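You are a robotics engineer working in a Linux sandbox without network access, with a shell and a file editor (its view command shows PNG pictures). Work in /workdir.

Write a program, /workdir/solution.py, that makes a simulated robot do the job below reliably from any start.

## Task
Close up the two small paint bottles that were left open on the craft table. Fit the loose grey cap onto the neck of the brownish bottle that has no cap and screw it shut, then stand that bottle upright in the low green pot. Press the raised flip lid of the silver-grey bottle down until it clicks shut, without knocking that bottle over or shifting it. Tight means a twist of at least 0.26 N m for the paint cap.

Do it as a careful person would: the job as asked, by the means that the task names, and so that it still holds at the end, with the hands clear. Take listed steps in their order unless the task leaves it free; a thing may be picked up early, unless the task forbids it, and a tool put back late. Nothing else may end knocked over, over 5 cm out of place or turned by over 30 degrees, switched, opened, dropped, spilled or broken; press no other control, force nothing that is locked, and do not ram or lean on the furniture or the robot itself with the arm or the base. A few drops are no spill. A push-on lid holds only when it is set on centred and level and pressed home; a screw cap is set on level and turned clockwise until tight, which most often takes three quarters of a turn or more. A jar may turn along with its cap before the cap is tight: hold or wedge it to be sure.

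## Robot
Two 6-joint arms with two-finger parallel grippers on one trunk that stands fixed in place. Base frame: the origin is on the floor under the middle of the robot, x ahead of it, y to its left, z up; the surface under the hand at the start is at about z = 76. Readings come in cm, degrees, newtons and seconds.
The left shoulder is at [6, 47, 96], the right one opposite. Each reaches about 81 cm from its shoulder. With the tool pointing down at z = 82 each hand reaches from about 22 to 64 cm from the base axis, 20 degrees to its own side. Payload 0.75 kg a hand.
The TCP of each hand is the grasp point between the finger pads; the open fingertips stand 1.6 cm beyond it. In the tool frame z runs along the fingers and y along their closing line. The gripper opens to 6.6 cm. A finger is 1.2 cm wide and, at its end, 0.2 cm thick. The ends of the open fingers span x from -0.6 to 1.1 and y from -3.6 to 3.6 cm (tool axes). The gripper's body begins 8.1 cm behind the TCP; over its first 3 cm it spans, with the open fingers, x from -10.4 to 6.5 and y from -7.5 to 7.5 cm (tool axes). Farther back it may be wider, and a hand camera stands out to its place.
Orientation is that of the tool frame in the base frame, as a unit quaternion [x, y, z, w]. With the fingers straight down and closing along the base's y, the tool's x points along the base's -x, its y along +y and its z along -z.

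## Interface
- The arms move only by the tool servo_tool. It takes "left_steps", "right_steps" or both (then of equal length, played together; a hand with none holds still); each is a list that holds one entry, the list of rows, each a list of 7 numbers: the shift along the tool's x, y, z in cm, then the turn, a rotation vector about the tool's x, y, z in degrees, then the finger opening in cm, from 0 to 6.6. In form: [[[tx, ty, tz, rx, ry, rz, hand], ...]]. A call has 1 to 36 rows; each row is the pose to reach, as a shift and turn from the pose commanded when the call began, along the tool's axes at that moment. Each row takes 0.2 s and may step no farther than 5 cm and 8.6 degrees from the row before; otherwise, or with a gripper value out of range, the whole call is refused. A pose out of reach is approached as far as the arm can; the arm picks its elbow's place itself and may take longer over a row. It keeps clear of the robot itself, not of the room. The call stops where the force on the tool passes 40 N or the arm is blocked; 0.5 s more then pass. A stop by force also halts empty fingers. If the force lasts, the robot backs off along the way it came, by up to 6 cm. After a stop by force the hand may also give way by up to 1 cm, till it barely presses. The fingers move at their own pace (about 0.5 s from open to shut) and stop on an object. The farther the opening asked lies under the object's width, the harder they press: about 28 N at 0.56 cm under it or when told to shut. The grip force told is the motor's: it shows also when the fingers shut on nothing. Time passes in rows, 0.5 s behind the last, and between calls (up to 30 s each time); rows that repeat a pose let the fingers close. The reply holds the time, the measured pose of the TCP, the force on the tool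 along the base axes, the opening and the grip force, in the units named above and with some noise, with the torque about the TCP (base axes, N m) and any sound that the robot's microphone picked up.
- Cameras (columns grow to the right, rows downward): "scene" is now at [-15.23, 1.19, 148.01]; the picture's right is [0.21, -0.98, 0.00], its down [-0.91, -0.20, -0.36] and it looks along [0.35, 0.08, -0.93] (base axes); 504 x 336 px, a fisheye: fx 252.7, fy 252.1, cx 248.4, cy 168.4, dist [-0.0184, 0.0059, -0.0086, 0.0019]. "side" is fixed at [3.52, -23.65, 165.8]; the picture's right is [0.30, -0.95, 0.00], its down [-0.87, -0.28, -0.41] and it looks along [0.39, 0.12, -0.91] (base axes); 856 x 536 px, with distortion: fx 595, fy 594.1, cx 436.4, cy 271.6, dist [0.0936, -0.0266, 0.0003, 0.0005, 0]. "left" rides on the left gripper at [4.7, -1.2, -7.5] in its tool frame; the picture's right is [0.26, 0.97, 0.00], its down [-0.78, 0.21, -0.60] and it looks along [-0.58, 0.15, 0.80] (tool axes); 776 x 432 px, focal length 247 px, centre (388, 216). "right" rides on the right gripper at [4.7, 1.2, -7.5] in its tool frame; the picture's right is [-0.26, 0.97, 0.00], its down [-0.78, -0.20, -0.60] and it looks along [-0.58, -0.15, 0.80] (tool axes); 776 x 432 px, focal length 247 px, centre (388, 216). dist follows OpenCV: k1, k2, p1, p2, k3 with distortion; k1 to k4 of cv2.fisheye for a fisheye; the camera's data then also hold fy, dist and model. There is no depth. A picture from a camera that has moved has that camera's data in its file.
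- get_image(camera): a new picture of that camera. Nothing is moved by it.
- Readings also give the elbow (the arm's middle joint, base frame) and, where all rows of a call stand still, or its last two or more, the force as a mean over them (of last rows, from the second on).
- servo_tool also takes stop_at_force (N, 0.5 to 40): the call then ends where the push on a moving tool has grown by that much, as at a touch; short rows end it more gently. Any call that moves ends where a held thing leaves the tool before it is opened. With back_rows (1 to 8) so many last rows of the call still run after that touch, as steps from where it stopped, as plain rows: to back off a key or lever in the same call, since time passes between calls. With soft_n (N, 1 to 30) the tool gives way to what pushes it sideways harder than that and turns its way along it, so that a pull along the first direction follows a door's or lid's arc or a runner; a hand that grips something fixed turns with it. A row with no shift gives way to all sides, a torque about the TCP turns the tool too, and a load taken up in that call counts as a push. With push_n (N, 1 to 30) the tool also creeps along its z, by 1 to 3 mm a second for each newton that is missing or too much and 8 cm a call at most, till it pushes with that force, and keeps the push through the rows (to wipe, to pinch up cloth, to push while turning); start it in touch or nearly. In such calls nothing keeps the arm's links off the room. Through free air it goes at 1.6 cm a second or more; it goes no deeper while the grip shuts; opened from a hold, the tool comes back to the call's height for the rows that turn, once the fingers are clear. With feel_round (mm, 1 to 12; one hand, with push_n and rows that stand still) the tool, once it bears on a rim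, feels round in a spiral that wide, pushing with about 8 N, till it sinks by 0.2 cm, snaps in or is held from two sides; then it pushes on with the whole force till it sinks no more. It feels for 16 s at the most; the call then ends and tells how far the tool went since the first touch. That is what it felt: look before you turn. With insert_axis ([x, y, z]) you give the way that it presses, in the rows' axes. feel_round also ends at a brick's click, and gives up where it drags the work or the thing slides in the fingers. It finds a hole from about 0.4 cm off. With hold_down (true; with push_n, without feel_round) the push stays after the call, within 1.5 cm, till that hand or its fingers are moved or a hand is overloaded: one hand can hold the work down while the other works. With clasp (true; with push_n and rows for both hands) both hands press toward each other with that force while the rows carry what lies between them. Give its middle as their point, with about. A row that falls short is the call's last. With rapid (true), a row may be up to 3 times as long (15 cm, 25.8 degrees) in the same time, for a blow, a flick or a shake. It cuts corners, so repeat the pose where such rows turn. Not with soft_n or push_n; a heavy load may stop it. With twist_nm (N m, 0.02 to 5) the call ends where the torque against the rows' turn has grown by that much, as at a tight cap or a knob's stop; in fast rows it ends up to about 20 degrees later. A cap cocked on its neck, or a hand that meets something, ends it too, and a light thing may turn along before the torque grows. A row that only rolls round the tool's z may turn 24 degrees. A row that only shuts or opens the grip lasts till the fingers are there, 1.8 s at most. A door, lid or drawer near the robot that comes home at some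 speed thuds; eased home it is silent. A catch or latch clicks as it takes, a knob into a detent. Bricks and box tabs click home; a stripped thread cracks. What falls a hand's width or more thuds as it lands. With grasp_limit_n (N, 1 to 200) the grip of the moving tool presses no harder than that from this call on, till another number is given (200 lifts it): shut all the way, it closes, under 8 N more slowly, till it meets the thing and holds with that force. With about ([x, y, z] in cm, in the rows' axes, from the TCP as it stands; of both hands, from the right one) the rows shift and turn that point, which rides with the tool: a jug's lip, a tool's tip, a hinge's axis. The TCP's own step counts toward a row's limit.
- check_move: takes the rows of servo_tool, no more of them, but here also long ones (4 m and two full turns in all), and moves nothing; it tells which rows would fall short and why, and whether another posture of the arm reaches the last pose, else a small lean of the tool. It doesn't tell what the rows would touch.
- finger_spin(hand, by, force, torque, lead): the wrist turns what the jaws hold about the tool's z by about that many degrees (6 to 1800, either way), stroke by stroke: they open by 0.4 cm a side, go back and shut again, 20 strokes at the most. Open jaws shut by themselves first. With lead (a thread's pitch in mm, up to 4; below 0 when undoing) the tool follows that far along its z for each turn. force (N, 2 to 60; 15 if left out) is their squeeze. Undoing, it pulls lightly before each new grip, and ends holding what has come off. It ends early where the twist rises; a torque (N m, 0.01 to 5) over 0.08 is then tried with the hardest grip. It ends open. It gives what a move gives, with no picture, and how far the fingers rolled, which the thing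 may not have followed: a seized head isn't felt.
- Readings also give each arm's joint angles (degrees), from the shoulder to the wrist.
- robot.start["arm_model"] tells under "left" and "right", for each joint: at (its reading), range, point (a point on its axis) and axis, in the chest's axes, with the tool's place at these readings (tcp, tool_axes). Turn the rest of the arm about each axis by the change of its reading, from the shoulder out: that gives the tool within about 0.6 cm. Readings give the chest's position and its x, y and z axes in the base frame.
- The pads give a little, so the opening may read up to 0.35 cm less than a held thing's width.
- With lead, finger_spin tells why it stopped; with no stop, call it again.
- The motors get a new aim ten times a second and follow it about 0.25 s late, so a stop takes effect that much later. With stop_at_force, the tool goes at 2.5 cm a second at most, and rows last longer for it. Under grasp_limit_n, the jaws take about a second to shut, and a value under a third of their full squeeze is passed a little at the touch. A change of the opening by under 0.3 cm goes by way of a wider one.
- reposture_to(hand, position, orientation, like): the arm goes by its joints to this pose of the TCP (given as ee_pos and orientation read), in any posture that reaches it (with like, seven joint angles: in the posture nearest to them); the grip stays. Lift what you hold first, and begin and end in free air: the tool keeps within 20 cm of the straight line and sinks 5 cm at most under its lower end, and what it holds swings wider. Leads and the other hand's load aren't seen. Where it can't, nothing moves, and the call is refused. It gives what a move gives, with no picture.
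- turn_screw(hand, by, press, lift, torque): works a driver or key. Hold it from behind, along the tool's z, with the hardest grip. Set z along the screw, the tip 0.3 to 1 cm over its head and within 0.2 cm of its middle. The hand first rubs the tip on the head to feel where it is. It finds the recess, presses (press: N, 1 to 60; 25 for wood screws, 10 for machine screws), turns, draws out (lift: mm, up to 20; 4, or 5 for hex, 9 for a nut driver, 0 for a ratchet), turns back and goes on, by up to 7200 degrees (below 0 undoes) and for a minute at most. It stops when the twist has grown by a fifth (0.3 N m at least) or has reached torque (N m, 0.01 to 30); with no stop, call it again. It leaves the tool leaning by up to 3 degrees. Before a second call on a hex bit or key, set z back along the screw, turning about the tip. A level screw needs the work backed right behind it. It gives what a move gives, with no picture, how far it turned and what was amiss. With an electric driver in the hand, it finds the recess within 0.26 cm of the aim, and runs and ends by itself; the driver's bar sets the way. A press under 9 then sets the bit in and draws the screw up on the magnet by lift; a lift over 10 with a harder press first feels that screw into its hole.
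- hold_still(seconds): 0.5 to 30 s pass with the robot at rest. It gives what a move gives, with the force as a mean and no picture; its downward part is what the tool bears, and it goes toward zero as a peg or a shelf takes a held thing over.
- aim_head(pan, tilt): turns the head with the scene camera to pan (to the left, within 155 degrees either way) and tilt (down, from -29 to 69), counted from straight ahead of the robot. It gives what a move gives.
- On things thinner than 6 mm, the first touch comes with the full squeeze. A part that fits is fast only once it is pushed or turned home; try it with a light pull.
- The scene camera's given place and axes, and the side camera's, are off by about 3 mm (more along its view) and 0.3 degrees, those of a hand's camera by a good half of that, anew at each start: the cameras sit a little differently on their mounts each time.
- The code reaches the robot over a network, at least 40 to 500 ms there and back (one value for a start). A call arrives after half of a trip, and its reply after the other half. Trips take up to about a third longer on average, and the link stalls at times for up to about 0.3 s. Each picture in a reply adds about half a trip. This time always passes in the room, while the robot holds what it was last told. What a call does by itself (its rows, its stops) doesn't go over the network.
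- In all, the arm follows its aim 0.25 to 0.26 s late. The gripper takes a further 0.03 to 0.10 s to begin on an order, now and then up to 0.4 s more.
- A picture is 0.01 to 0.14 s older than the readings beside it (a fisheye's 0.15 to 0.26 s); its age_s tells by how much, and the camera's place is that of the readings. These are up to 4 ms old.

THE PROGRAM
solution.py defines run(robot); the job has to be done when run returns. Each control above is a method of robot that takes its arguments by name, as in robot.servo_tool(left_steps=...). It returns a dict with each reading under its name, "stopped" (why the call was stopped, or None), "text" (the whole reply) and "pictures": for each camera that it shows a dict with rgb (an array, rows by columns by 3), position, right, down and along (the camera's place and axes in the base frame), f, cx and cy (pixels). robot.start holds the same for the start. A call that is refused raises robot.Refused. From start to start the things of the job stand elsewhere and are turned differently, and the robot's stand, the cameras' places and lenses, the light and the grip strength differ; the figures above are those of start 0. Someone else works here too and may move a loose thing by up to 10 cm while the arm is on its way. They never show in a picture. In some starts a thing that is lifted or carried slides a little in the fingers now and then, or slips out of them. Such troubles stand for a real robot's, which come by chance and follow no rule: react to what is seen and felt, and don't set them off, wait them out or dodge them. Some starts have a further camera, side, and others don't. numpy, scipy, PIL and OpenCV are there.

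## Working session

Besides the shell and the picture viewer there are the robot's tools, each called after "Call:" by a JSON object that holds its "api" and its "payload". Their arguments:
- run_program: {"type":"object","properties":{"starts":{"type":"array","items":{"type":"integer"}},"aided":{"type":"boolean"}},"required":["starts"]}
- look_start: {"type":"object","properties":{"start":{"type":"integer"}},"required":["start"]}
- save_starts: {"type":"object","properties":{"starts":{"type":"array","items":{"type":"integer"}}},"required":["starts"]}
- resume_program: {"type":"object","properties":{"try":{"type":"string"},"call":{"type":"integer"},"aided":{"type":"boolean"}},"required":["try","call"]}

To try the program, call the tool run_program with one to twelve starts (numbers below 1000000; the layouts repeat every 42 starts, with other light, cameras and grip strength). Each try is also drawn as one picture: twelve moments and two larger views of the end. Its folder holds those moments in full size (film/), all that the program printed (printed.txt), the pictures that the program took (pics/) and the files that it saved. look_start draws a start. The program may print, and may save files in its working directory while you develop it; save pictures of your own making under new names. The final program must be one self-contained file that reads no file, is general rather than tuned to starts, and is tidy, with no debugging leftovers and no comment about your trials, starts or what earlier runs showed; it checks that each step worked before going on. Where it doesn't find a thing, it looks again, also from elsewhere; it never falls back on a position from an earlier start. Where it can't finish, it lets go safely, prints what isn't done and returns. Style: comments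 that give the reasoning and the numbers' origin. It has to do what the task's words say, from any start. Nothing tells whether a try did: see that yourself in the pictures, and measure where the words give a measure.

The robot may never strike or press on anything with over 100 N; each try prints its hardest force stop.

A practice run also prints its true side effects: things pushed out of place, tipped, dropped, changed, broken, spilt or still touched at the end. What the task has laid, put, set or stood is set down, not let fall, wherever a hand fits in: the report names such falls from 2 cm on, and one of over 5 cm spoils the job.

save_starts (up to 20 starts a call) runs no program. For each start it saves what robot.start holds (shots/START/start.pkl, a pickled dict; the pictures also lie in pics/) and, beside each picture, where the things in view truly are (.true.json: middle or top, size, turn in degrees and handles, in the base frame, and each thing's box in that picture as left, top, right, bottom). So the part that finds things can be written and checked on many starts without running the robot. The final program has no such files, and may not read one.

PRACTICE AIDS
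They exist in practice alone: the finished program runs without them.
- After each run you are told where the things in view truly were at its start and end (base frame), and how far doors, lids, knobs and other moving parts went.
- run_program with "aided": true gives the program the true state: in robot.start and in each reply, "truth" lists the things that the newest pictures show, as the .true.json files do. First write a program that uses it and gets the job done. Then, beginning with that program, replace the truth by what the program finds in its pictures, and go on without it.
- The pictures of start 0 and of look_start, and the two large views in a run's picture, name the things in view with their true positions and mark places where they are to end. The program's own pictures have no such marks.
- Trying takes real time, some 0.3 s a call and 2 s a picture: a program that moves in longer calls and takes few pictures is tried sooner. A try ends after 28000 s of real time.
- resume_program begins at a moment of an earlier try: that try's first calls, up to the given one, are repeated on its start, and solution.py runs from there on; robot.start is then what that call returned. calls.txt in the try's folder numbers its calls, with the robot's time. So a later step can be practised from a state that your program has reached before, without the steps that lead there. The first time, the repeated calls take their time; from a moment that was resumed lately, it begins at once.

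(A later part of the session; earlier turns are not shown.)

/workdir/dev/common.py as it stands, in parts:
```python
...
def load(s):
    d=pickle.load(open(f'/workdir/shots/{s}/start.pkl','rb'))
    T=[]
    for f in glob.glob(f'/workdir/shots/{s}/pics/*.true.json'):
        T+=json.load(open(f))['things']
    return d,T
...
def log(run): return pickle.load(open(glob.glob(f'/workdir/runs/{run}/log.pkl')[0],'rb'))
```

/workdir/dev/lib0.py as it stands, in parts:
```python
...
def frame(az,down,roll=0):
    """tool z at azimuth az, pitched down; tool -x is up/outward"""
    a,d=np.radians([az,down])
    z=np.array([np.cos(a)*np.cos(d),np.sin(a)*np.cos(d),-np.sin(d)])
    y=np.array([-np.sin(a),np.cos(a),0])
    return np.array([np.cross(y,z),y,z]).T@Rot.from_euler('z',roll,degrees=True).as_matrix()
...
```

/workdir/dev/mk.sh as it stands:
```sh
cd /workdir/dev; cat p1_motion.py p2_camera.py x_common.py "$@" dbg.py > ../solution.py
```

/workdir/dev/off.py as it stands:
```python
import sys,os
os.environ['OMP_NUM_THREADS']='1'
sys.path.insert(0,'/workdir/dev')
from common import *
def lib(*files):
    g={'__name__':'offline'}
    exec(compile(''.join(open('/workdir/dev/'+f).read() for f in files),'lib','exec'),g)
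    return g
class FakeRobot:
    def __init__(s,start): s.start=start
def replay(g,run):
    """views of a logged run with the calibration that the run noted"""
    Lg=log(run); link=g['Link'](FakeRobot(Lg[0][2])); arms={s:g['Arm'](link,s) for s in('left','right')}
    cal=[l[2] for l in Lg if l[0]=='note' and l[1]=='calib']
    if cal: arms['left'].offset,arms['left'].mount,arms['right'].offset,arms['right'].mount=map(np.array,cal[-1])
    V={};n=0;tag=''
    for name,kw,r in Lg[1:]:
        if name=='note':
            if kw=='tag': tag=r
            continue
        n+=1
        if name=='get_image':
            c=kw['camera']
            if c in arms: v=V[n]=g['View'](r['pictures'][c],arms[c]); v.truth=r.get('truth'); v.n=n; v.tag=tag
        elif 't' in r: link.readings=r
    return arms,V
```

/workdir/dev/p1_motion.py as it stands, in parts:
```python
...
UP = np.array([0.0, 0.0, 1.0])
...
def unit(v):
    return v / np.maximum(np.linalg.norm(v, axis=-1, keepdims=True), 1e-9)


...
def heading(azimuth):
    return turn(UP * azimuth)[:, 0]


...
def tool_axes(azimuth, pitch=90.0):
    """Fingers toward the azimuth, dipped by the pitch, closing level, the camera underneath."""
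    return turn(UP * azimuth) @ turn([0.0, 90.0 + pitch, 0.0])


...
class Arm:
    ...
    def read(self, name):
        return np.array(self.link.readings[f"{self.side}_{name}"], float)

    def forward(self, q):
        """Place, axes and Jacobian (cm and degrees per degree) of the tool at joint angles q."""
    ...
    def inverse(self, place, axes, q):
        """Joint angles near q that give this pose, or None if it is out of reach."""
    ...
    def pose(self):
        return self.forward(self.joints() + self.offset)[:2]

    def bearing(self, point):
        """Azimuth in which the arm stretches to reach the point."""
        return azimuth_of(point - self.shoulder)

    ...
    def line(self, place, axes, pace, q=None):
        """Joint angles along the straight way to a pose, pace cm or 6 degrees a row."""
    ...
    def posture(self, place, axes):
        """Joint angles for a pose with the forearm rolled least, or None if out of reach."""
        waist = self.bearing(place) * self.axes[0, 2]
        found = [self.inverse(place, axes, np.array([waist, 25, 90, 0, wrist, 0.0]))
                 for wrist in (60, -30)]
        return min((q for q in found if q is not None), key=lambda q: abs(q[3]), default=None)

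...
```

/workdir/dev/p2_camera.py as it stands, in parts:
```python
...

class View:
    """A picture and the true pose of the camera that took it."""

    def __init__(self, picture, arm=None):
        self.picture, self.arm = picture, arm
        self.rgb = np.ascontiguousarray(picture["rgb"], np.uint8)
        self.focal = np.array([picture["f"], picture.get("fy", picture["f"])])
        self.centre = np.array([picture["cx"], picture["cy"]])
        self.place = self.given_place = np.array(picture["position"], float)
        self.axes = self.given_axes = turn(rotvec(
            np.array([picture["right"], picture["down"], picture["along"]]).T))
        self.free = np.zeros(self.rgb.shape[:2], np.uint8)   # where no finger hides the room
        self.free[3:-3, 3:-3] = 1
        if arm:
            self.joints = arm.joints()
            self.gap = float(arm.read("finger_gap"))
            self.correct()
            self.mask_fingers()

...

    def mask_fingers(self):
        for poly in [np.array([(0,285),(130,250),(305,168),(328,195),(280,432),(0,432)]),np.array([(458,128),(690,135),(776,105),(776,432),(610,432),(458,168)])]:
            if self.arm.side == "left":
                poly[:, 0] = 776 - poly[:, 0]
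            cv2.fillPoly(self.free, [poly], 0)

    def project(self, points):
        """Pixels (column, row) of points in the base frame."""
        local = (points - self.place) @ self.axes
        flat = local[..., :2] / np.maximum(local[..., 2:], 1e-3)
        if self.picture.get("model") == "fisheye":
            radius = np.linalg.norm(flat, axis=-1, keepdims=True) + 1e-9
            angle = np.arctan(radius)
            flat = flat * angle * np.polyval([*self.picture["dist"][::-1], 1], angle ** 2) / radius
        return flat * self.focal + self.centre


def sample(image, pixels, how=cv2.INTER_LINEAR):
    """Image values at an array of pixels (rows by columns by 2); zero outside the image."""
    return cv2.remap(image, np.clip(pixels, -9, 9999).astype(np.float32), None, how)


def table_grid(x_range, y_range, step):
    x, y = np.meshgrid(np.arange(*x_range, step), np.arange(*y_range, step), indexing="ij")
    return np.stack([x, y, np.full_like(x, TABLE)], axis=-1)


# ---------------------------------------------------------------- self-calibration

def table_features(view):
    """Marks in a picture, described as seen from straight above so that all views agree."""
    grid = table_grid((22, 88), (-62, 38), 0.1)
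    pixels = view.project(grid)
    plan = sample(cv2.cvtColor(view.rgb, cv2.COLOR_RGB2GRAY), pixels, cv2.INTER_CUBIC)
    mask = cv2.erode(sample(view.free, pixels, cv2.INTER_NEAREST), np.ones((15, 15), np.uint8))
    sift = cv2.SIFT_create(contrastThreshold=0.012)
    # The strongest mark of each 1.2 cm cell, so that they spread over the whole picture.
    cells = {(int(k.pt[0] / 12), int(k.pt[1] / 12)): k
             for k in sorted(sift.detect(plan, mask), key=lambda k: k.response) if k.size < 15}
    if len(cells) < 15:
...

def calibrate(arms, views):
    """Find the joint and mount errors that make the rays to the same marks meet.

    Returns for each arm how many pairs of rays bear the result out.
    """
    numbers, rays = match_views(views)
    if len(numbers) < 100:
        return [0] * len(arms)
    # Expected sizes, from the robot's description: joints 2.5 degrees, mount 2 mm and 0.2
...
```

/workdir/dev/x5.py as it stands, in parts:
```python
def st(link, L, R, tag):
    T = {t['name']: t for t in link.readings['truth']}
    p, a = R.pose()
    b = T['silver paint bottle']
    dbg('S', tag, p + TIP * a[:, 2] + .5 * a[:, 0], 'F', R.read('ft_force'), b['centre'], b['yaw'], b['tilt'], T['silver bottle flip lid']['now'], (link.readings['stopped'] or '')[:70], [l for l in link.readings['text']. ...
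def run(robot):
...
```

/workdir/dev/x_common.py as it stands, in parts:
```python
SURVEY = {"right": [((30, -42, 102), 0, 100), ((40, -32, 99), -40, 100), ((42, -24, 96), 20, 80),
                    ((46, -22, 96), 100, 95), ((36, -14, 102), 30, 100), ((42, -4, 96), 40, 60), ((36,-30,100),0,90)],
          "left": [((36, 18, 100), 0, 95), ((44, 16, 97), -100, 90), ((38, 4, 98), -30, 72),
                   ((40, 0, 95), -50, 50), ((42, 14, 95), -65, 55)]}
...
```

View /tmp/m.png

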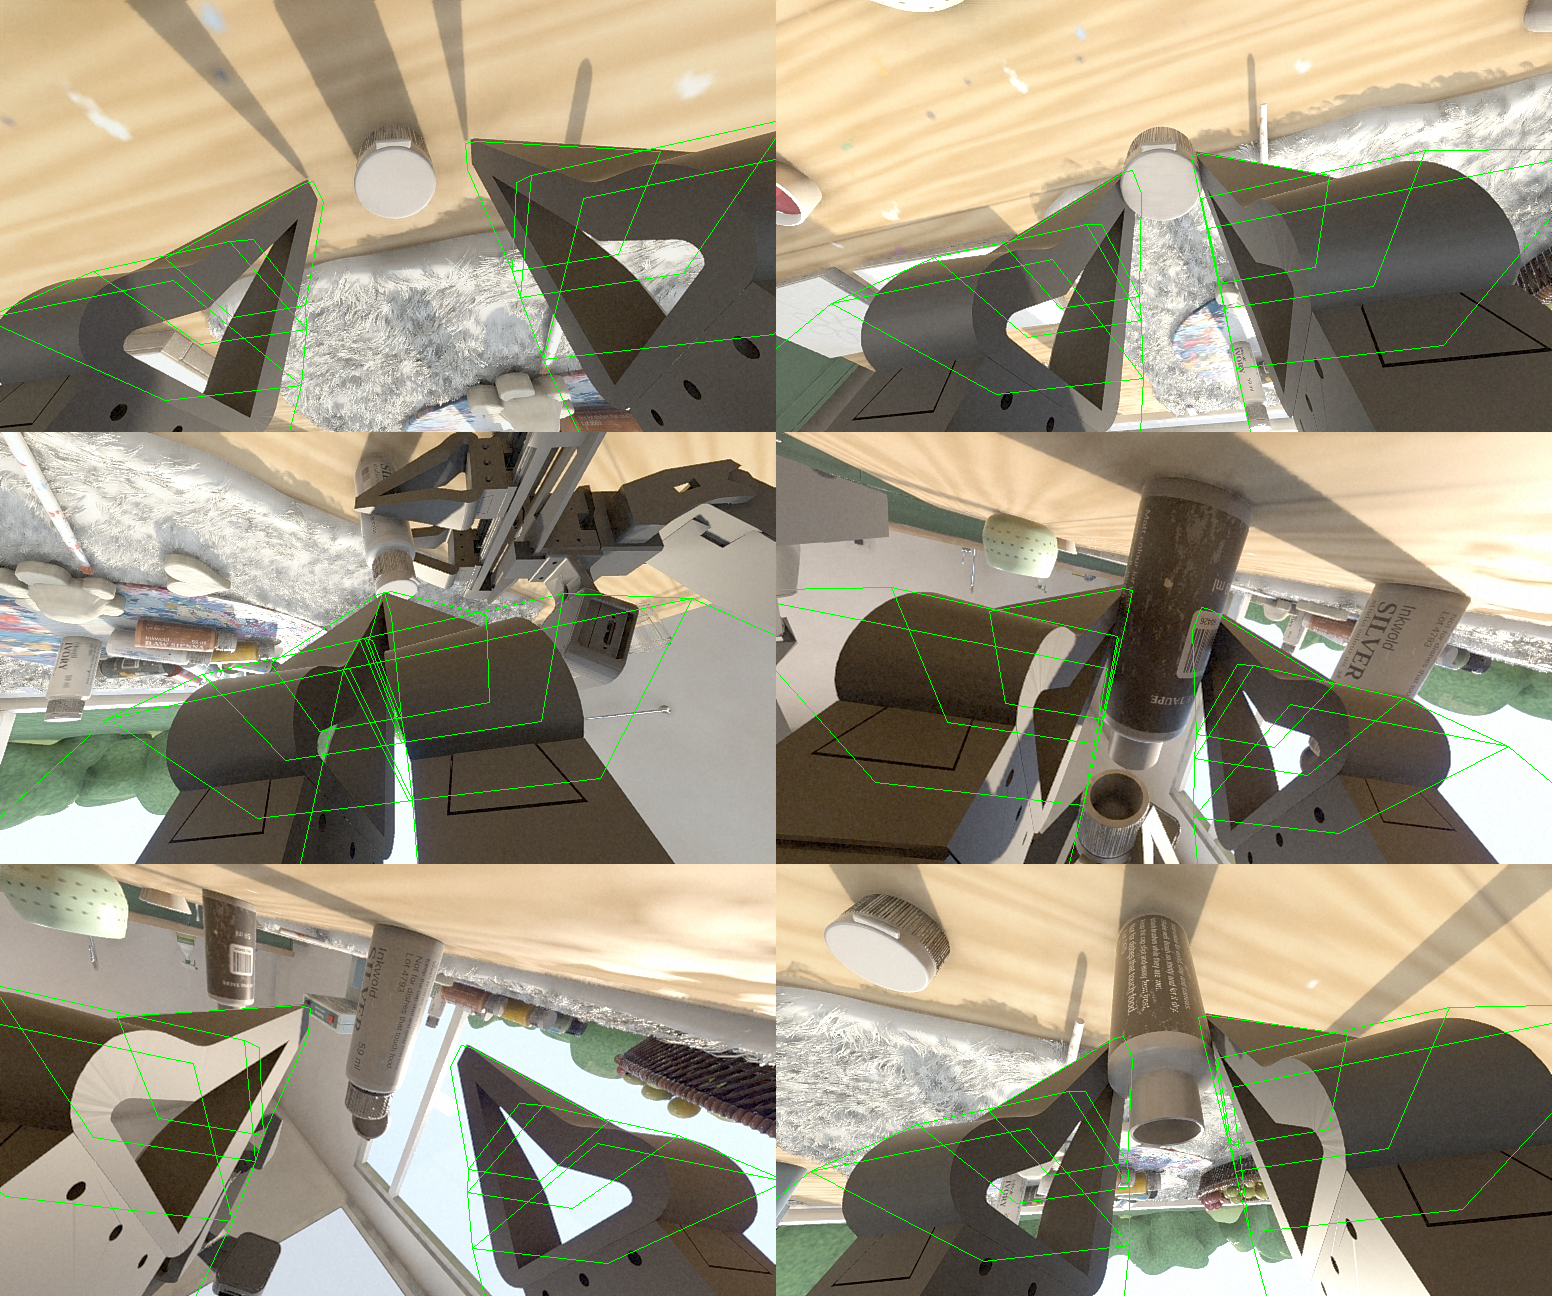

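```bash
cd /workdir && python - <<'E'
import re
s=open('dev/p2_camera.py').read()
a=s.index('    def mask_fingers(self):'); b=s.index('def sample(')
s=s[:a]+'''    def mask_fingers(self):
        """Blank the two fingers, which are wedges from one cross-section to the next."""
        place, axes, _ = self.arm.forward(self.joints + self.arm.offset)
        for side in (-1, 1):
            corners = np.array([[(x, side * (self.gap / 2 + y), z)
                                 for x in (-half_width, half_width) for y in (0, thickness)]
                                for z, half_width, thickness in FINGER])
            pixels = self.project(place + corners @ axes.T).astype(np.int32)
            for front, back in zip(pixels, pixels[1:]):
                cv2.fillConvexPoly(self.free, cv2.convexHull(np.r_[front, back]), 0)
        self.free = cv2.erode(self.free, np.ones((5, 5), np.uint8))

    def project(self, points):
        """Pixels (column, row) of points in the base frame."""
        local = (points - self.place) @ self.axes
        return local[..., :2] / np.maximum(local[..., 2:], 0.1) * self.focal + self.centre

    def edges(self, blur):
        """Thin edges as (cos, sin) of twice their normal's angle, spread over `blur` pixels.

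        The third channel tells where the room is in sight. On logarithms an edge is as strong
        in the shade as in the sun; steps of hue count double, since shadows make none.
        """
        if not self.fields:
            red, green, blue = cv2.split(cv2.GaussianBlur(np.log(self.rgb + np.float32(25)), (0, 0), 0.8))
            image = cv2.merge([(red + green + blue) / 3, 1.5 * (red - blue), 2 * green - red - blue])
            across, down = (cv2.Sobel(image, -1, *order, scale=1 / 8) for order in ((1, 0), (0, 1)))
            squared = ((across + 1j * down) ** 2).sum(axis=2)
            step = 2e4 * np.sqrt(squared)
            thin = cv2.Canny(step.real.astype(np.int16), step.imag.astype(np.int16), 1, 1, L2gradient=True)
            edges = (thin > 0) * self.free * squared / (np.abs(squared) + FAINT ** 2)
            self.fields[0] = np.dstack([edges.real, edges.imag, np.abs(edges)]).astype(np.float32)
        if blur not in self.fields:
            spread = cv2.GaussianBlur(self.fields[0], (0, 0), blur) * np.float32(blur * np.sqrt(2 * np.pi))
            self.fields[blur] = np.dstack([spread[..., :2] / np.maximum(spread[..., 2:], 1), self.free]) * self.free[..., None]
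        return self.fields[blur]


'''+s[b:]
s=s.replace("        self.free[3:-3, 3:-3] = 1\n","        self.free[3:-3, 3:-3] = 1\n        self.fields = {}\n")
s=s.replace("class View:",'''# A finger's cross-sections as they show in its own camera: z, half width, thickness.
FINGER = [(1.7, 0.6, 0.35), (-3.0, 1.5, 2.7), (-3.6, 2.1, 4.0), (-5.0, 2.4, 4.6), (-8.0, 2.4, 4.6)]
FAINT = 0.035       # an edge of this contrast per pixel counts half; the wood's grain has less


class View:''')
open('dev/p2_camera.py','w').write(s)
E
cat > dev/p3_shapes.py <<'E'


# ---------------------------------------------------------------- shapes

class Shape:
    """A solid of revolution, given by the edges that it shows in a picture.

    sides: (radius, from height, to height) of cylinders, which show two straight outlines.
    rings: (radius, height, part) of circles. Seen from above, a "top" shows whole, a "far"
    ring shows its far half and a "near" ring its near half; seen from below, all show the
    near half.
    """

    def __init__(self, name, sides=(), rings=()):
        self.name = name
        self.sides = np.array([(radius, height, side) for radius, low, high in sides for side in (-1, 1)
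                               for height in np.arange(low + 0.3, high, 0.6)]).reshape(-1, 3)
        arcs = {"top": np.arange(-174, 180, 12), "near": np.arange(-72, 73, 16),
                "far": np.arange(108, 253, 16), "whole": np.arange(-174, 180, 12)}
        self.rings = np.array([(radius, height, np.radians(angle), abs(angle) < 75 or part == "whole")
                               for radius, height, part in rings for angle in arcs[part]])

    def outline(self, camera, places, axes):
        """Points on the edges, the edges' directions there and whether they show, per pose."""
        places, axes = places[:, None], axes[:, None]
        level = ((camera - places) * axes).sum(-1, keepdims=True)
        toward = camera - places - level * axes
        distance = np.linalg.norm(toward, axis=-1, keepdims=True) + 1e-6
        toward = toward / distance
        aside = np.cross(axes, toward)
        radius, height, side = self.sides.T[..., None]
        lean = np.minimum(radius / distance, 1)
        lines = height * axes + radius * (lean * toward + side * np.sqrt(1 - lean ** 2) * aside)
        radius, height, angle, near = self.rings.T[..., None]
        rings = height * axes + radius * (np.cos(angle) * toward + np.sin(angle) * aside)
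        return (places + np.hstack([lines, rings]),
                np.hstack([np.broadcast_to(axes, lines.shape), np.cos(angle) * aside - np.sin(angle) * toward]),
                np.hstack([lean < 1, (level > height) | (near > 0)])[..., 0])

    def agreement(self, views, places, axes, blur):
        """For each pose, the share of the outline in sight that lies on edges of its direction."""
        met, seen = np.zeros((2, len(places)))
        for view in views:
            points, along, shown = self.outline(view.place, places, axes)
            pixels = view.project(points)
            du, dv = np.moveaxis(unit(view.project(points + 0.01 * along) - pixels), -1, 0)
            cos, sin, free = np.moveaxis(sample(view.edges(blur), pixels), -1, 0) * shown
            met += (cos * (dv ** 2 - du ** 2) - 2 * sin * du * dv).mean(axis=1)
            seen += free.mean(axis=1)
        return met / np.maximum(seen, 0.5 * np.sqrt(len(views)))

    def fit(self, views, place, spread, axis=UP, tilt=0.0):
        """The pose near the given one that agrees best: place, axis and agreement.

        spread (cm along x, y, z) and tilt (degrees) tell how far off the given pose may be.
        Random poses are tried, then more of them round the best, on ever sharper edges.
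        """
        size = np.r_[np.broadcast_to(spread, 3), [np.radians(tilt)] * 3]
        chance = np.random.default_rng(0)
        mean, root = np.zeros(6), np.eye(6)
        for blur, count in [(3, 4000)] + [(2, 600)] * 3 + [(1, 400)] * 6:
            tries = mean + chance.normal(size=(count, 6)) @ root
            poses = np.r_[place, axis] + tries * size
            scores = self.agreement(views, poses[:, :3], unit(poses[:, 3:]), blur)
            best = np.argsort(0.005 * (tries ** 2) @ (size > 0) - scores)[:40]
            mean = tries[best[:10]].mean(axis=0) * 0 + tries[best[0]]
            root = np.linalg.qr((tries[best] - mean) / np.sqrt(40), mode="r")
        return poses[best[0], :3], unit(poses[best[0], 3:]), scores[best[0]]


BROWN = Shape("brown bottle", [(1.7, 0.2, 7.4), (1.05, 8.0, 9.4)], [(1.65, 0.1, "near"), (1.7, 7.2, "near"), (1.0, 9.4, "top")])
SILVER = Shape("silver bottle", [(1.7, 0.2, 7.4), (1.4, 8.1, 9.7)], [(1.65, 0.1, "near"), (1.4, 8.05, "near"), (1.4, 9.7, "near")])
CAP = Shape("cap", [(1.4, 0.0, 2.2)], [(1.4, 0.0, "near"), (1.38, 2.25, "top")])
POT = Shape("pot", [], [(3.3, 6.4, "top")])
E
cat > /tmp/e.py <<'E'
import sys,time; sys.path.insert(0,'/workdir/dev')
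from off import *
g=lib('p1_motion.py','p2_camera.py','p3_shapes.py')
A,V=replay(g,'005_start0'); A2,V2=replay(g,'012_start0')
ims=[]
for v in V[8],V[14],V[22],V[32],V[103],V2[13]:
    v.edges(1); e=v.fields[0][...,2]; ims.append((255-255*e[:300]).astype('uint8'))
cv2.imwrite('/tmp/m.png',np.vstack([np.hstack(ims[i:i+2]) for i in(0,2,4)]))
E
python /tmp/e.py
```

```text
(no output)
```

View /tmp/m.png

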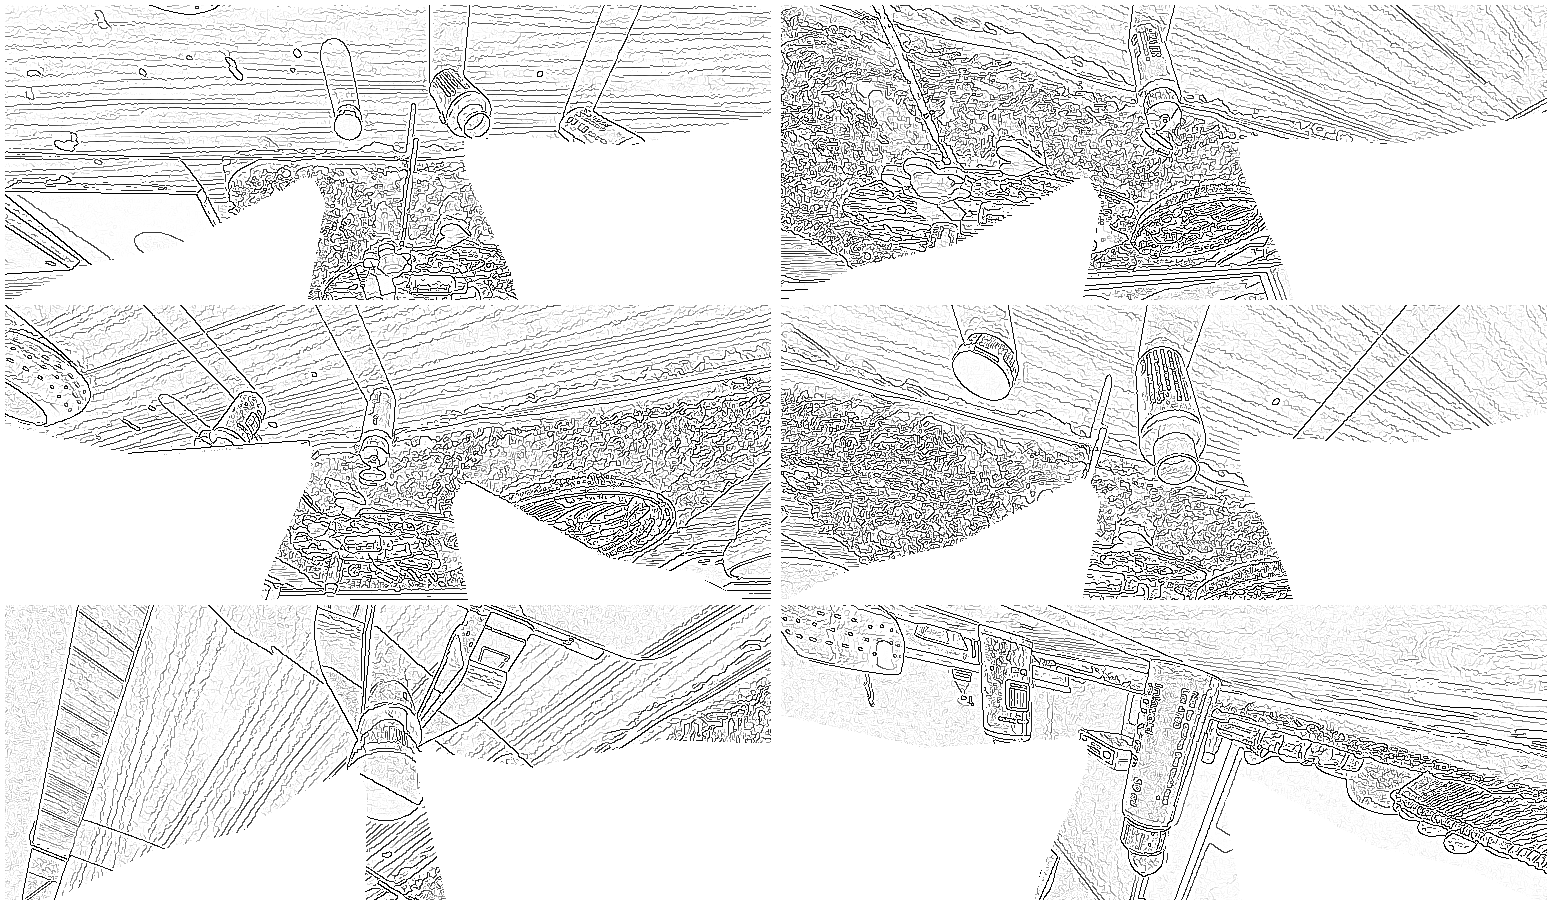

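```bash
cd /workdir && cat > /tmp/f.py <<'E'
import sys,time; sys.path.insert(0,'/workdir/dev')
from off import *
g=lib('p1_motion.py','p2_camera.py','p3_shapes.py')
A,V=replay(g,'005_start0'); A2,V2=replay(g,'012_start0')
S=list(V.values())[:12]
print(g['calibrate'](list(A.values()),S))
grid=g['table_grid']((24,64),(-56,24),.3);P=grid.reshape(-1,3)
ims=[]
for k in('BROWN','SILVER','CAP','POT'):
    t=time.time()
    sc=np.concatenate([g[k].agreement(S,p,np.array([[0,0,1.]]),2) for p in np.array_split(P,len(P)//1000)]).reshape(grid.shape[:2])
    from scipy import ndimage
    pk=np.argwhere(sc==ndimage.maximum_filter(sc,15));pk=pk[np.argsort(-sc[tuple(pk.T)])][:4]
    print(k,round(time.time()-t,1),[(grid[tuple(i)][:2],round(sc[tuple(i)],2)) for i in pk])
    print('   ',g[k].fit(S,grid[tuple(pk[0])],.3))
    ims.append(cv2.resize(np.clip(sc*400,0,255).astype('uint8')[::-1,::-1],None,fx=2,fy=2))
# radius/height map
def rz(c,views,R,Z):
    return np.array([[g['Shape']('',[],[(r,z,'top')]).agreement(views,np.array([c]),np.array([[0,0,1.]]),1)[0] for r in R] for z in Z])
c=g['POT'].fit(S,np.array([34.3,-37.6,76]),[.3,.3,0])[0]
R=np.arange(2.8,4.5,.1);Z=np.arange(7,5.3,-.2);print(R);print(np.c_[Z,rz(c,S,R,Z)])
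def elev(v,c,zr,w=3,res=.02):
    d=np.array(c)-v.place[:2]; d/=np.linalg.norm(d); t=np.array([d[1],-d[0]])
    S,Z=np.meshgrid(np.arange(-w,w,res),np.arange(zr[1],zr[0],-res))
    P=np.stack([c[0]+S*t[0],c[1]+S*t[1],76+Z],-1)
    im=g['sample'](v.rgb,v.project(P),cv2.INTER_CUBIC)
    for z in range(int(zr[0])+1,int(zr[1])+1):
        y=int((zr[1]-z)/res); cv2.line(im,(0,y),(20,y),(0,255,0)); cv2.putText(im,str(z),(22,y+4),0,.4,(0,255,0))
    for s in range(-int(w)+1,int(w)):
        x=int((s+w)/res); im[::10,x]=(0,255,0)
    return im
a=np.vstack([np.hstack(ims[:2]),np.hstack(ims[2:])]);a=np.dstack([a]*3)
b=np.hstack([elev(V[67],(34.3,-37.6),(-2,8),6,.03),elev(V[104],(34.3,-37.6),(-2,8),6,.03),cv2.resize(V[16].rgb[60:160,260:340],(267,334),interpolation=cv2.INTER_CUBIC)])[...,::-1]
cv2.imwrite('/tmp/m.png',np.vstack([a,cv2.resize(b,(a.shape[1],b.shape[0]))]))
E
python /tmp/f.py
```

```text
[1756, 2842]
BROWN 6.8 [(array([ 42.9, -17. ]), np.float64(0.57)), (array([46.5, -1.1]), np.float64(0.45)), (array([31.2, -3.2]), np.float64(0.21)), (array([27.9, -0.5]), np.float64(0.21))]
    (array([ 42.98, -16.91,  76.2 ]), array([0., 0., 1.]), np.float64(0.6386047588597134))
SILVER 4.5 [(array([46.5, -1.1]), np.float64(0.61)), (array([ 42.9, -17. ]), np.float64(0.51)), (array([33. , -2.9]), np.float64(0.26)), (array([30. ,  0.1]), np.float64(0.24))]
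    (array([46.37, -0.96, 76.18]), array([0., 0., 1.]), np.float64(0.6797411705051751))
CAP 3.5 [(array([ 46.2, -26.9]), np.float64(0.51)), (array([ 62.1, -12.8]), np.float64(0.36)), (array([ 40.8, -27.8]), np.float64(0.29)), (array([ 42.9, -17.3]), np.float64(0.28))]
    (array([ 46.3 , -26.94,  76.16]), array([0., 0., 1.]), np.float64(0.5405858391122108))
POT 2.3 [(array([ 33.6, -37.7]), np.float64(0.75)), (array([ 61.2, -50.3]), np.float64(0.3)), (array([63.9, 18.4]), np.float64(0.29)), (array([ 62.7, -37.7]), np.float64(0.27))]
    (array([ 33.5 , -37.54,  76.38]), array([0., 0., 1.]), np.float64(0.7187814252020918))
[2.8 2.9 3.  3.1 3.2 3.3 3.4 3.5 3.6 3.7 3.8 3.9 4.  4.1 4.2 4.3 4.4]
[[7.   0.25 0.27 0.31 0.36 0.39 0.41 0.42 0.41 0.36 0.31 0.25 0.21 0.18 0.15 0.12 0.09 0.08]
 [6.8  0.29 0.3  0.33 0.4  0.5  0.58 0.61 0.57 0.48 0.35 0.27 0.21 0.18 0.14 0.09 0.07 0.05]
 [6.6  0.29 0.33 0.35 0.4  0.5  0.62 0.68 0.6  0.46 0.33 0.25 0.21 0.2  0.17 0.13 0.09 0.08]
 [6.4  0.25 0.28 0.3  0.35 0.42 0.5  0.54 0.53 0.45 0.34 0.25 0.21 0.21 0.18 0.14 0.12 0.1 ]
 [6.2  0.21 0.21 0.22 0.26 0.31 0.37 0.42 0.43 0.4  0.36 0.29 0.24 0.21 0.17 0.14 0.12 0.12]
 [6.   0.16 0.18 0.19 0.22 0.26 0.3  0.32 0.35 0.34 0.33 0.33 0.29 0.22 0.16 0.12 0.1  0.1 ]
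 [5.8  0.15 0.18 0.2  0.23 0.27 0.28 0.27 0.28 0.3  0.32 0.33 0.29 0.2  0.14 0.1  0.07 0.08]
 [5.6  0.17 0.19 0.22 0.25 0.29 0.28 0.26 0.25 0.25 0.28 0.3  0.29 0.21 0.13 0.1  0.08 0.07]
 [5.4  0.19 0.2  0.22 0.27 0.3  0.28 0.25 0.23 0.22 0.23 0.27 0.28 0.23 0.17 0.12 0.09 0.09]]
```

View /tmp/m.png

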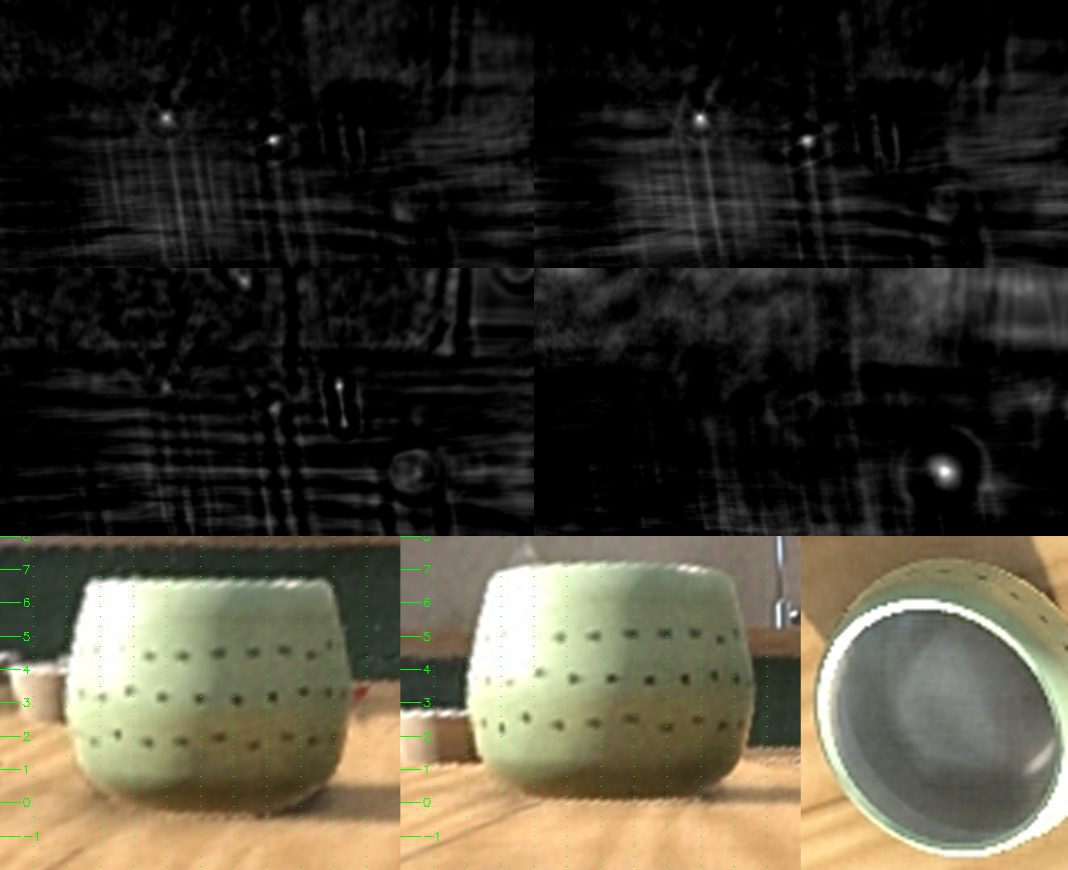

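```bash
cd /workdir && cat > dev/design.py <<'E'
import sys,time; sys.path.insert(0,'/workdir/dev')
from off import *
g=lib('p1_motion.py','p2_camera.py','p3_shapes.py','x_common.py'); globals().update({k:v for k,v in g.items() if k[0]!='_'})
A,V=replay(g,'005_start0')
proto={'right':V[4],'left':V[18]}
def cam(side,p,a):
    v=proto[side];P,Ax,_=v.arm.forward(v.joints+v.arm.offset)
    return p+a@Ax.T@(v.place-P),a@Ax.T@v.axes
zone=table_grid((29,58),(-52,18),2).reshape(-1,3);rug=table_grid((53,80),(-35,25),2).reshape(-1,3)
def sees(side,c,R,P,dmax):
    v=proto[side];l=(P-c)@R;u=l[:,:2]/np.maximum(l[:,2:],.1)*v.focal+v.centre
    return (sample(v.free,u[None],cv2.INTER_NEAREST)[0]>0)&(np.linalg.norm(l,axis=1)<dmax)
def skew(v): return np.cross(np.eye(3),v)
def cand(side,p,az,pitch):
    arm=A[side];p=np.array(p,float);a=tool_axes(az,pitch)
    q=arm.inverse(p,a,np.array([arm.bearing(p)*arm.axes[0,2],25,90,0,70,0.]))
    if q is None: return
    J=arm.forward(q)[2].copy();c,R=cam(side,p,a)
    J[:3]+=np.radians(np.cross(J[3:].T,c-p).T)
    M=np.zeros((6,31));o=12*(side=='right');M[:,o:o+6]=J;M[:,o+6:o+12]=np.kron(np.eye(2),a)
    d=c-[45,-15,76];M[:3,24:27]=np.eye(3);M[:3,27:30]=-np.radians(skew(d));M[3:,27:30]=np.eye(3);M[:3,30]=d*.01
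    n=sees(side,c,R,rug,48).sum()
    s=max(1,80/(n+5))
    N=J@np.diag(np.square([.04]*3+[.08]*3))@J.T+np.diag(np.square([.03*s]*3+[.06*s]*3))
    cov=np.r_[sees(side,c,R,zone+[0,0,1],42),sees(side,c,R,zone+[0,0,9],40)]
    return dict(side=side,p=p,az=az,pitch=pitch,q=q,H=M.T@np.linalg.solve(N,M),cov=cov,n=n)
def H0(plane): return np.diag(np.r_[np.tile([2.5]*6+[.2]*6,2),[99,99,.1 if plane else 9,.15 if plane else 9,.15 if plane else 9,99,99]]**-2.)
Wk=[]
for side,p,az,pi in [('right',(35,-4,87),-60,90),('right',(48,-24,78),0,90),('right',(47,-10,83),42,70),('right',(38,-38,84),0,90),('right',(50,4,88),50,55),('left',(35,-4,82),-60,10),('left',(50,4,82),-45,10)]:
    arm=A[side];q=arm.posture(np.array(p,float),tool_axes(az,pi));M=np.zeros((6,31));o=12*(side=='right')
    if q is None: print('no reach',p);continue
    M[:,o:o+6]=arm.forward(q)[2];Wk.append(M*np.array([1,1,1.5,1,1,.3])[:,None])
Wk=np.vstack(Wk)
def err(S,plane=False): return np.sqrt(np.einsum('ij,ji->i',Wk,np.linalg.solve(H0(plane)+sum(c['H'] for c in S),Wk.T))).reshape(-1,6)
def cost(S): return (err(S)**2).mean()*10+np.exp(-.6*sum(c['cov']*1 for c in S)).mean()*1.5
def show(S):
    print(err(S).mean(0),err(S,True).mean(0));n=sum(c['cov']*1 for c in S).reshape(2,15,-1).min(0)
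    for r in n[::-1,::-1]: print(''.join(str(min(x,9)) for x in r))
if __name__=='__main__':
    show([cand(s,*x) for s in SURVEY for x in SURVEY[s]])
    rng=np.random.default_rng(0);C=[]
    while len(C)<2500:
        side=rng.choice(['left','right']);p=(rng.integers(12,26)*2,rng.integers(-24,2)*2 if side=='right' else rng.integers(-4,16)*2,rng.choice([96,100,105,110]))
        c=cand(side,p,rng.integers(-9,10)*10,rng.integers(4,12)*10)
        if c and abs(c['q'][3])<55 and 18<c['q'][4]<115 and abs(c['q'][5])<120 and c['n']>40 and np.all(np.abs(c['q'][:,None]-A[side].limits)>8) and A[side].inverse(c['p']+2*heading(A[side].bearing(c['p'])),tool_axes(c['az'],c['pitch']),c['q']) is not None: C.append(c)
    S=[]
    for k in range(20): S.append(min(C,key=lambda c:cost(S+[c])+9*any(c is s for s in S)))
    for k in range(20): S.pop(0);S.append(min(C,key=lambda c:cost(S+[c])+9*any(c is s for s in S)))
    for c in sorted(S,key=lambda c:(c['side'],c['p'][1])): print(c['side'],c['p'],c['az'],c['pitch'],c['q'].round(),c['n'])
    show(S);print(A['right'].limits)
E
python dev/design.py
```

```text
[0.13 0.09 0.18 0.13 0.17 0.06] [0.11 0.08 0.14 0.12 0.15 0.06]
56553445555556656655433211333222220
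55653455567776766656433222333332222
45555566777777675555433123333332222
44554567777776766554533144444433222
44454477777777655544444344444433333
44444567777776654533454345444333332
44444566889988644543555445544433322
44434567778987755455555444544433233
44444666688888766667666544554443322
33344566678888665557766533443332222
32223355667886544555655433443332222
22221134445555443456666433443332221
22111223533432243556666543444332221
22112222123332222345565543333333322
22211111112222222333332333333333333
left [30. -6. 96.] -30 70 [ 70.  37.  56. -13.  72.  42.] 99
left [28. -4. 96.] 10 40 [ 83.  42.  58. -50.  85. 100.] 93
left [ 36.   6. 100.] -20 100 [ 52.  41.  40.   6. 108.  33.] 113
left [32.  6. 96.] -90 100 [ 60.  34.  60.  -5.  95. -30.] 109
left [ 44.  10. 105.] 70 110 [ 37.  33.  47.  19.  95. 110.] 102
left [30. 20. 96.] -90 60 [ 35.  -7. 123.  32.  50. -73.] 78
left [48. 20. 96.] -90 50 [ 19.  21.  90.  43.  62. -90.] 177
right [ 40. -48.  96.] 30 110 [  3.  11.  98.  -9.  90. -25.] 61
right [ 32. -42.  96.] 40 50 [-11. -31. 148.  45.  45. -79.] 43
right [ 50. -40. 100.] -30 110 [  4.  30.  61.  12. 106.  36.] 81
right [ 36. -38.  96.] 40 50 [  2. -22. 142.  43.  35. -68.] 84
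right [ 38. -34. 100.] 70 110 [ 29.   8.  94. -13.  94. -40.] 64
right [ 40. -34. 100.] 20 110 [ 21.  15.  84.   0. 101.   1.] 102
right [ 34. -30.  96.] -30 60 [ 49.  -7. 123. -34.  62.  94.] 92
right [ 34. -28. 100.] 20 90 [ 34.  -3. 105.   0.  78.  14.] 80
right [ 50. -22.  96.] -90 110 [ 22.  25.  76.  19.  72. 107.] 107
right [ 28. -20.  96.] -10 50 [ 72.  -2. 122. -46.  63. 105.] 86
right [ 36.  -8. 100.] 20 100 [ 50.  36.  49.   5. 104.  31.] 115
right [36.  0. 96.] -20 60 [ 68.  42.  50. -30.  87.  89.] 172
right [30.  2. 96.] 50 60 [ 67.  21.  86. -12.  45.  23.] 116
[0.04 0.03 0.07 0.07 0.09 0.05] [0.03 0.03 0.06 0.07 0.09 0.05]
45555655566654666655646656767876665
55666776777877799988777877777877665
47778876778887799998898788778877765
58997887888897898999999889778877775
57998988888997887899999999878777876
67899998888988897789999999988788875
77888999888899977789999999888987886
77788888999999988999899999999998886
77788879999868889997889999889999765
77788888898857799998888999888988765
67778888889988899888788898877788865
57889988889899999999888877788888765
47777887789889999998687777888877765
57766766897887999998667777677776765
56665666787677889888666677656665544
[[-175.  175.]
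 [-104.   70.]
 [   2.  178.]
 [-175.  175.]
 [-105.  126.]
 [-175.  175.]]
```

```bash
cd /workdir && head -22 dev/ba1.py | cut -c1-220; python - <<'E'
import sys; sys.path.insert(0,'/workdir/dev')
from off import *
L=log('004_start1'); print([(l[0],len(l)) for l in L[:8]]); 
for l in L[:5]: print([ (list(x.keys())[:30] if isinstance(x,dict) else x) for x in l])
d,T=load(0); print(d['arm_model']['right'])
E
```

```text
from common import *
import sys,time
import scipy.sparse as sp
run=sys.argv[1];s=int(run.split('start')[1])
L=log(run);V=[];last=None
K={h:Kin(load(s)[0]['arm_model'][h]) for h in ('left','right')}
for l in L:
    if l[0]=='move': last=l[4]
    elif l[1] in K:
        p=l[2]['pictures'][l[1]];h=p['h']=l[1];p['r']=last;V.append(p)
        p['tcp']=np.array(last[h+'_ee_pos']);p['Rt']=Rot.from_quat(last[h+'_orientation']).as_matrix()
        p['q']=np.array(last[h+'_joint angles'])[J];p['J']=K[h].fk(p['q'])[2]
print(np.std([v['Rt'].T@(v['position']-v['tcp']) for v in V if v['h']=='right'],0),np.mean([v['Rt'].T@(v['position']-v['tcp']) for v in V if v['h']=='right'],0))
mk=np.full((432,776),255,'u1')
cv2.fillPoly(mk,[np.array([(0,285),(130,250),(305,168),(328,195),(280,432),(0,432)]),np.array([(458,128),(690,135),(776,105),(776,432),(610,432),(458,168)])],0)
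mk[:3]=mk[-3:]=0;mk[:,:3]=mk[:,-3:]=0
masks={'right':mk,'left':mk[:,::-1].copy()}
cache=f'/tmp/M_{run}.pkl'
t0=time.time()
if not os.path.exists(cache):
  sift=cv2.SIFT_create(contrastThreshold=.012)
  box=(22,85,-65,35);res=.1
[('move', 5), ('move', 5), ('pic', 3), ('pic', 3), ('move', 5), ('pic', 3), ('move', 5), ('pic', 3)]
['move', 'left', array([30., 25., 98.]), array([[-0.72,  0.64,  0.26],
       [ 0.6 ,  0.77, -0.22],
       [-0.34,  0.  , -0.94]]), ['stopped', 'text', 't', 'left_ee_pos', 'left_orientation', 'left_ft_force', 'left_wrist_torque', 'left_finger_gap', 'left_gripper_force', 'left_joint angles', 'left_elbow', 'right_ee_pos', 'right_orientation', 'right_ft_force', 'right_wrist_torque', 'right_finger_gap', 'right_gripper_force', 'right_joint angles', 'right_elbow', "left joints allow a turn about the tool's z of", 'chest position', 'chest axes', 'head pan, tilt', 'truth']]
['move', 'right', array([ 30., -50., 100.]), array([[-1.,  0.,  0.],
       [ 0.,  1.,  0.],
       [-0.,  0., -1.]]), ['stopped', 'text', 't', 'left_ee_pos', 'left_orientation', 'left_ft_force', 'left_wrist_torque', 'left_finger_gap', 'left_gripper_force', 'left_joint angles', 'left_elbow', 'right_ee_pos', 'right_orientation', 'right_ft_force', 'right_wrist_torque', 'right_finger_gap', 'right_gripper_force', 'right_joint angles', 'right_elbow', "right joints allow a turn about the tool's z of", 'chest position', 'chest axes', 'head pan, tilt', 'truth']]
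['pic', 'scene', ['stopped', 'text', 'taken', 'truth', 'pictures']]
['pic', 'side', ['stopped', 'text', 'taken', 'truth', 'pictures']]
['move', 'right', array([ 34., -38., 100.]), array([[-1.,  0.,  0.],
       [ 0.,  1.,  0.],
       [-0.,  0., -1.]]), ['stopped', 'text', 't', 'left_ee_pos', 'left_orientation', 'left_ft_force', 'left_wrist_torque', 'left_finger_gap', 'left_gripper_force', 'left_joint angles', 'left_elbow', 'right_ee_pos', 'right_orientation', 'right_ft_force', 'right_wrist_torque', 'right_finger_gap', 'right_gripper_force', 'right_joint angles', 'right_elbow', "right joints allow a turn about the tool's z of", 'chest position', 'chest axes', 'head pan, tilt', 'truth']]
{'at': [14.6, 4.54, 0.0, 81.75, -0.16, 94.39, 14.38], 'range': [[-175.0, 175.0], [-104.0, 70.0], [0.0, 0.0], [2.0, 178.0], [-175.0, 175.0], [-105.0, 126.0], [-175.0, 175.0]], 'point': [[6.0, -47.0, -4.81], [6.0, -47.0, 0.0], [6.0, -47.0, 0.0], [14.04, -44.9, 29.43], [33.36, -39.87, 30.73], [43.01, -37.36, 31.38], [42.9, -37.42, 20.9]], 'axis': [[0.0, 0.0, 1.0], [-0.2521, 0.9677, 0.0], [0.0, 0.0, 0.0], [-0.2521, 0.9677, 0.0], [0.9657, 0.2516, 0.0647], [-0.2519, 0.9677, -0.0028], [-0.0108, -0.0057, -0.9999]], 'slides': [False, False, False, False, False, False, False], 'tcp': [42.81, -37.47, 11.4], 'tool_axes': [[-0.9999, -0.0028, 0.01], [-0.0029, 1.0, -0.0056], [-0.01, -0.0057, -0.9999]]}
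```

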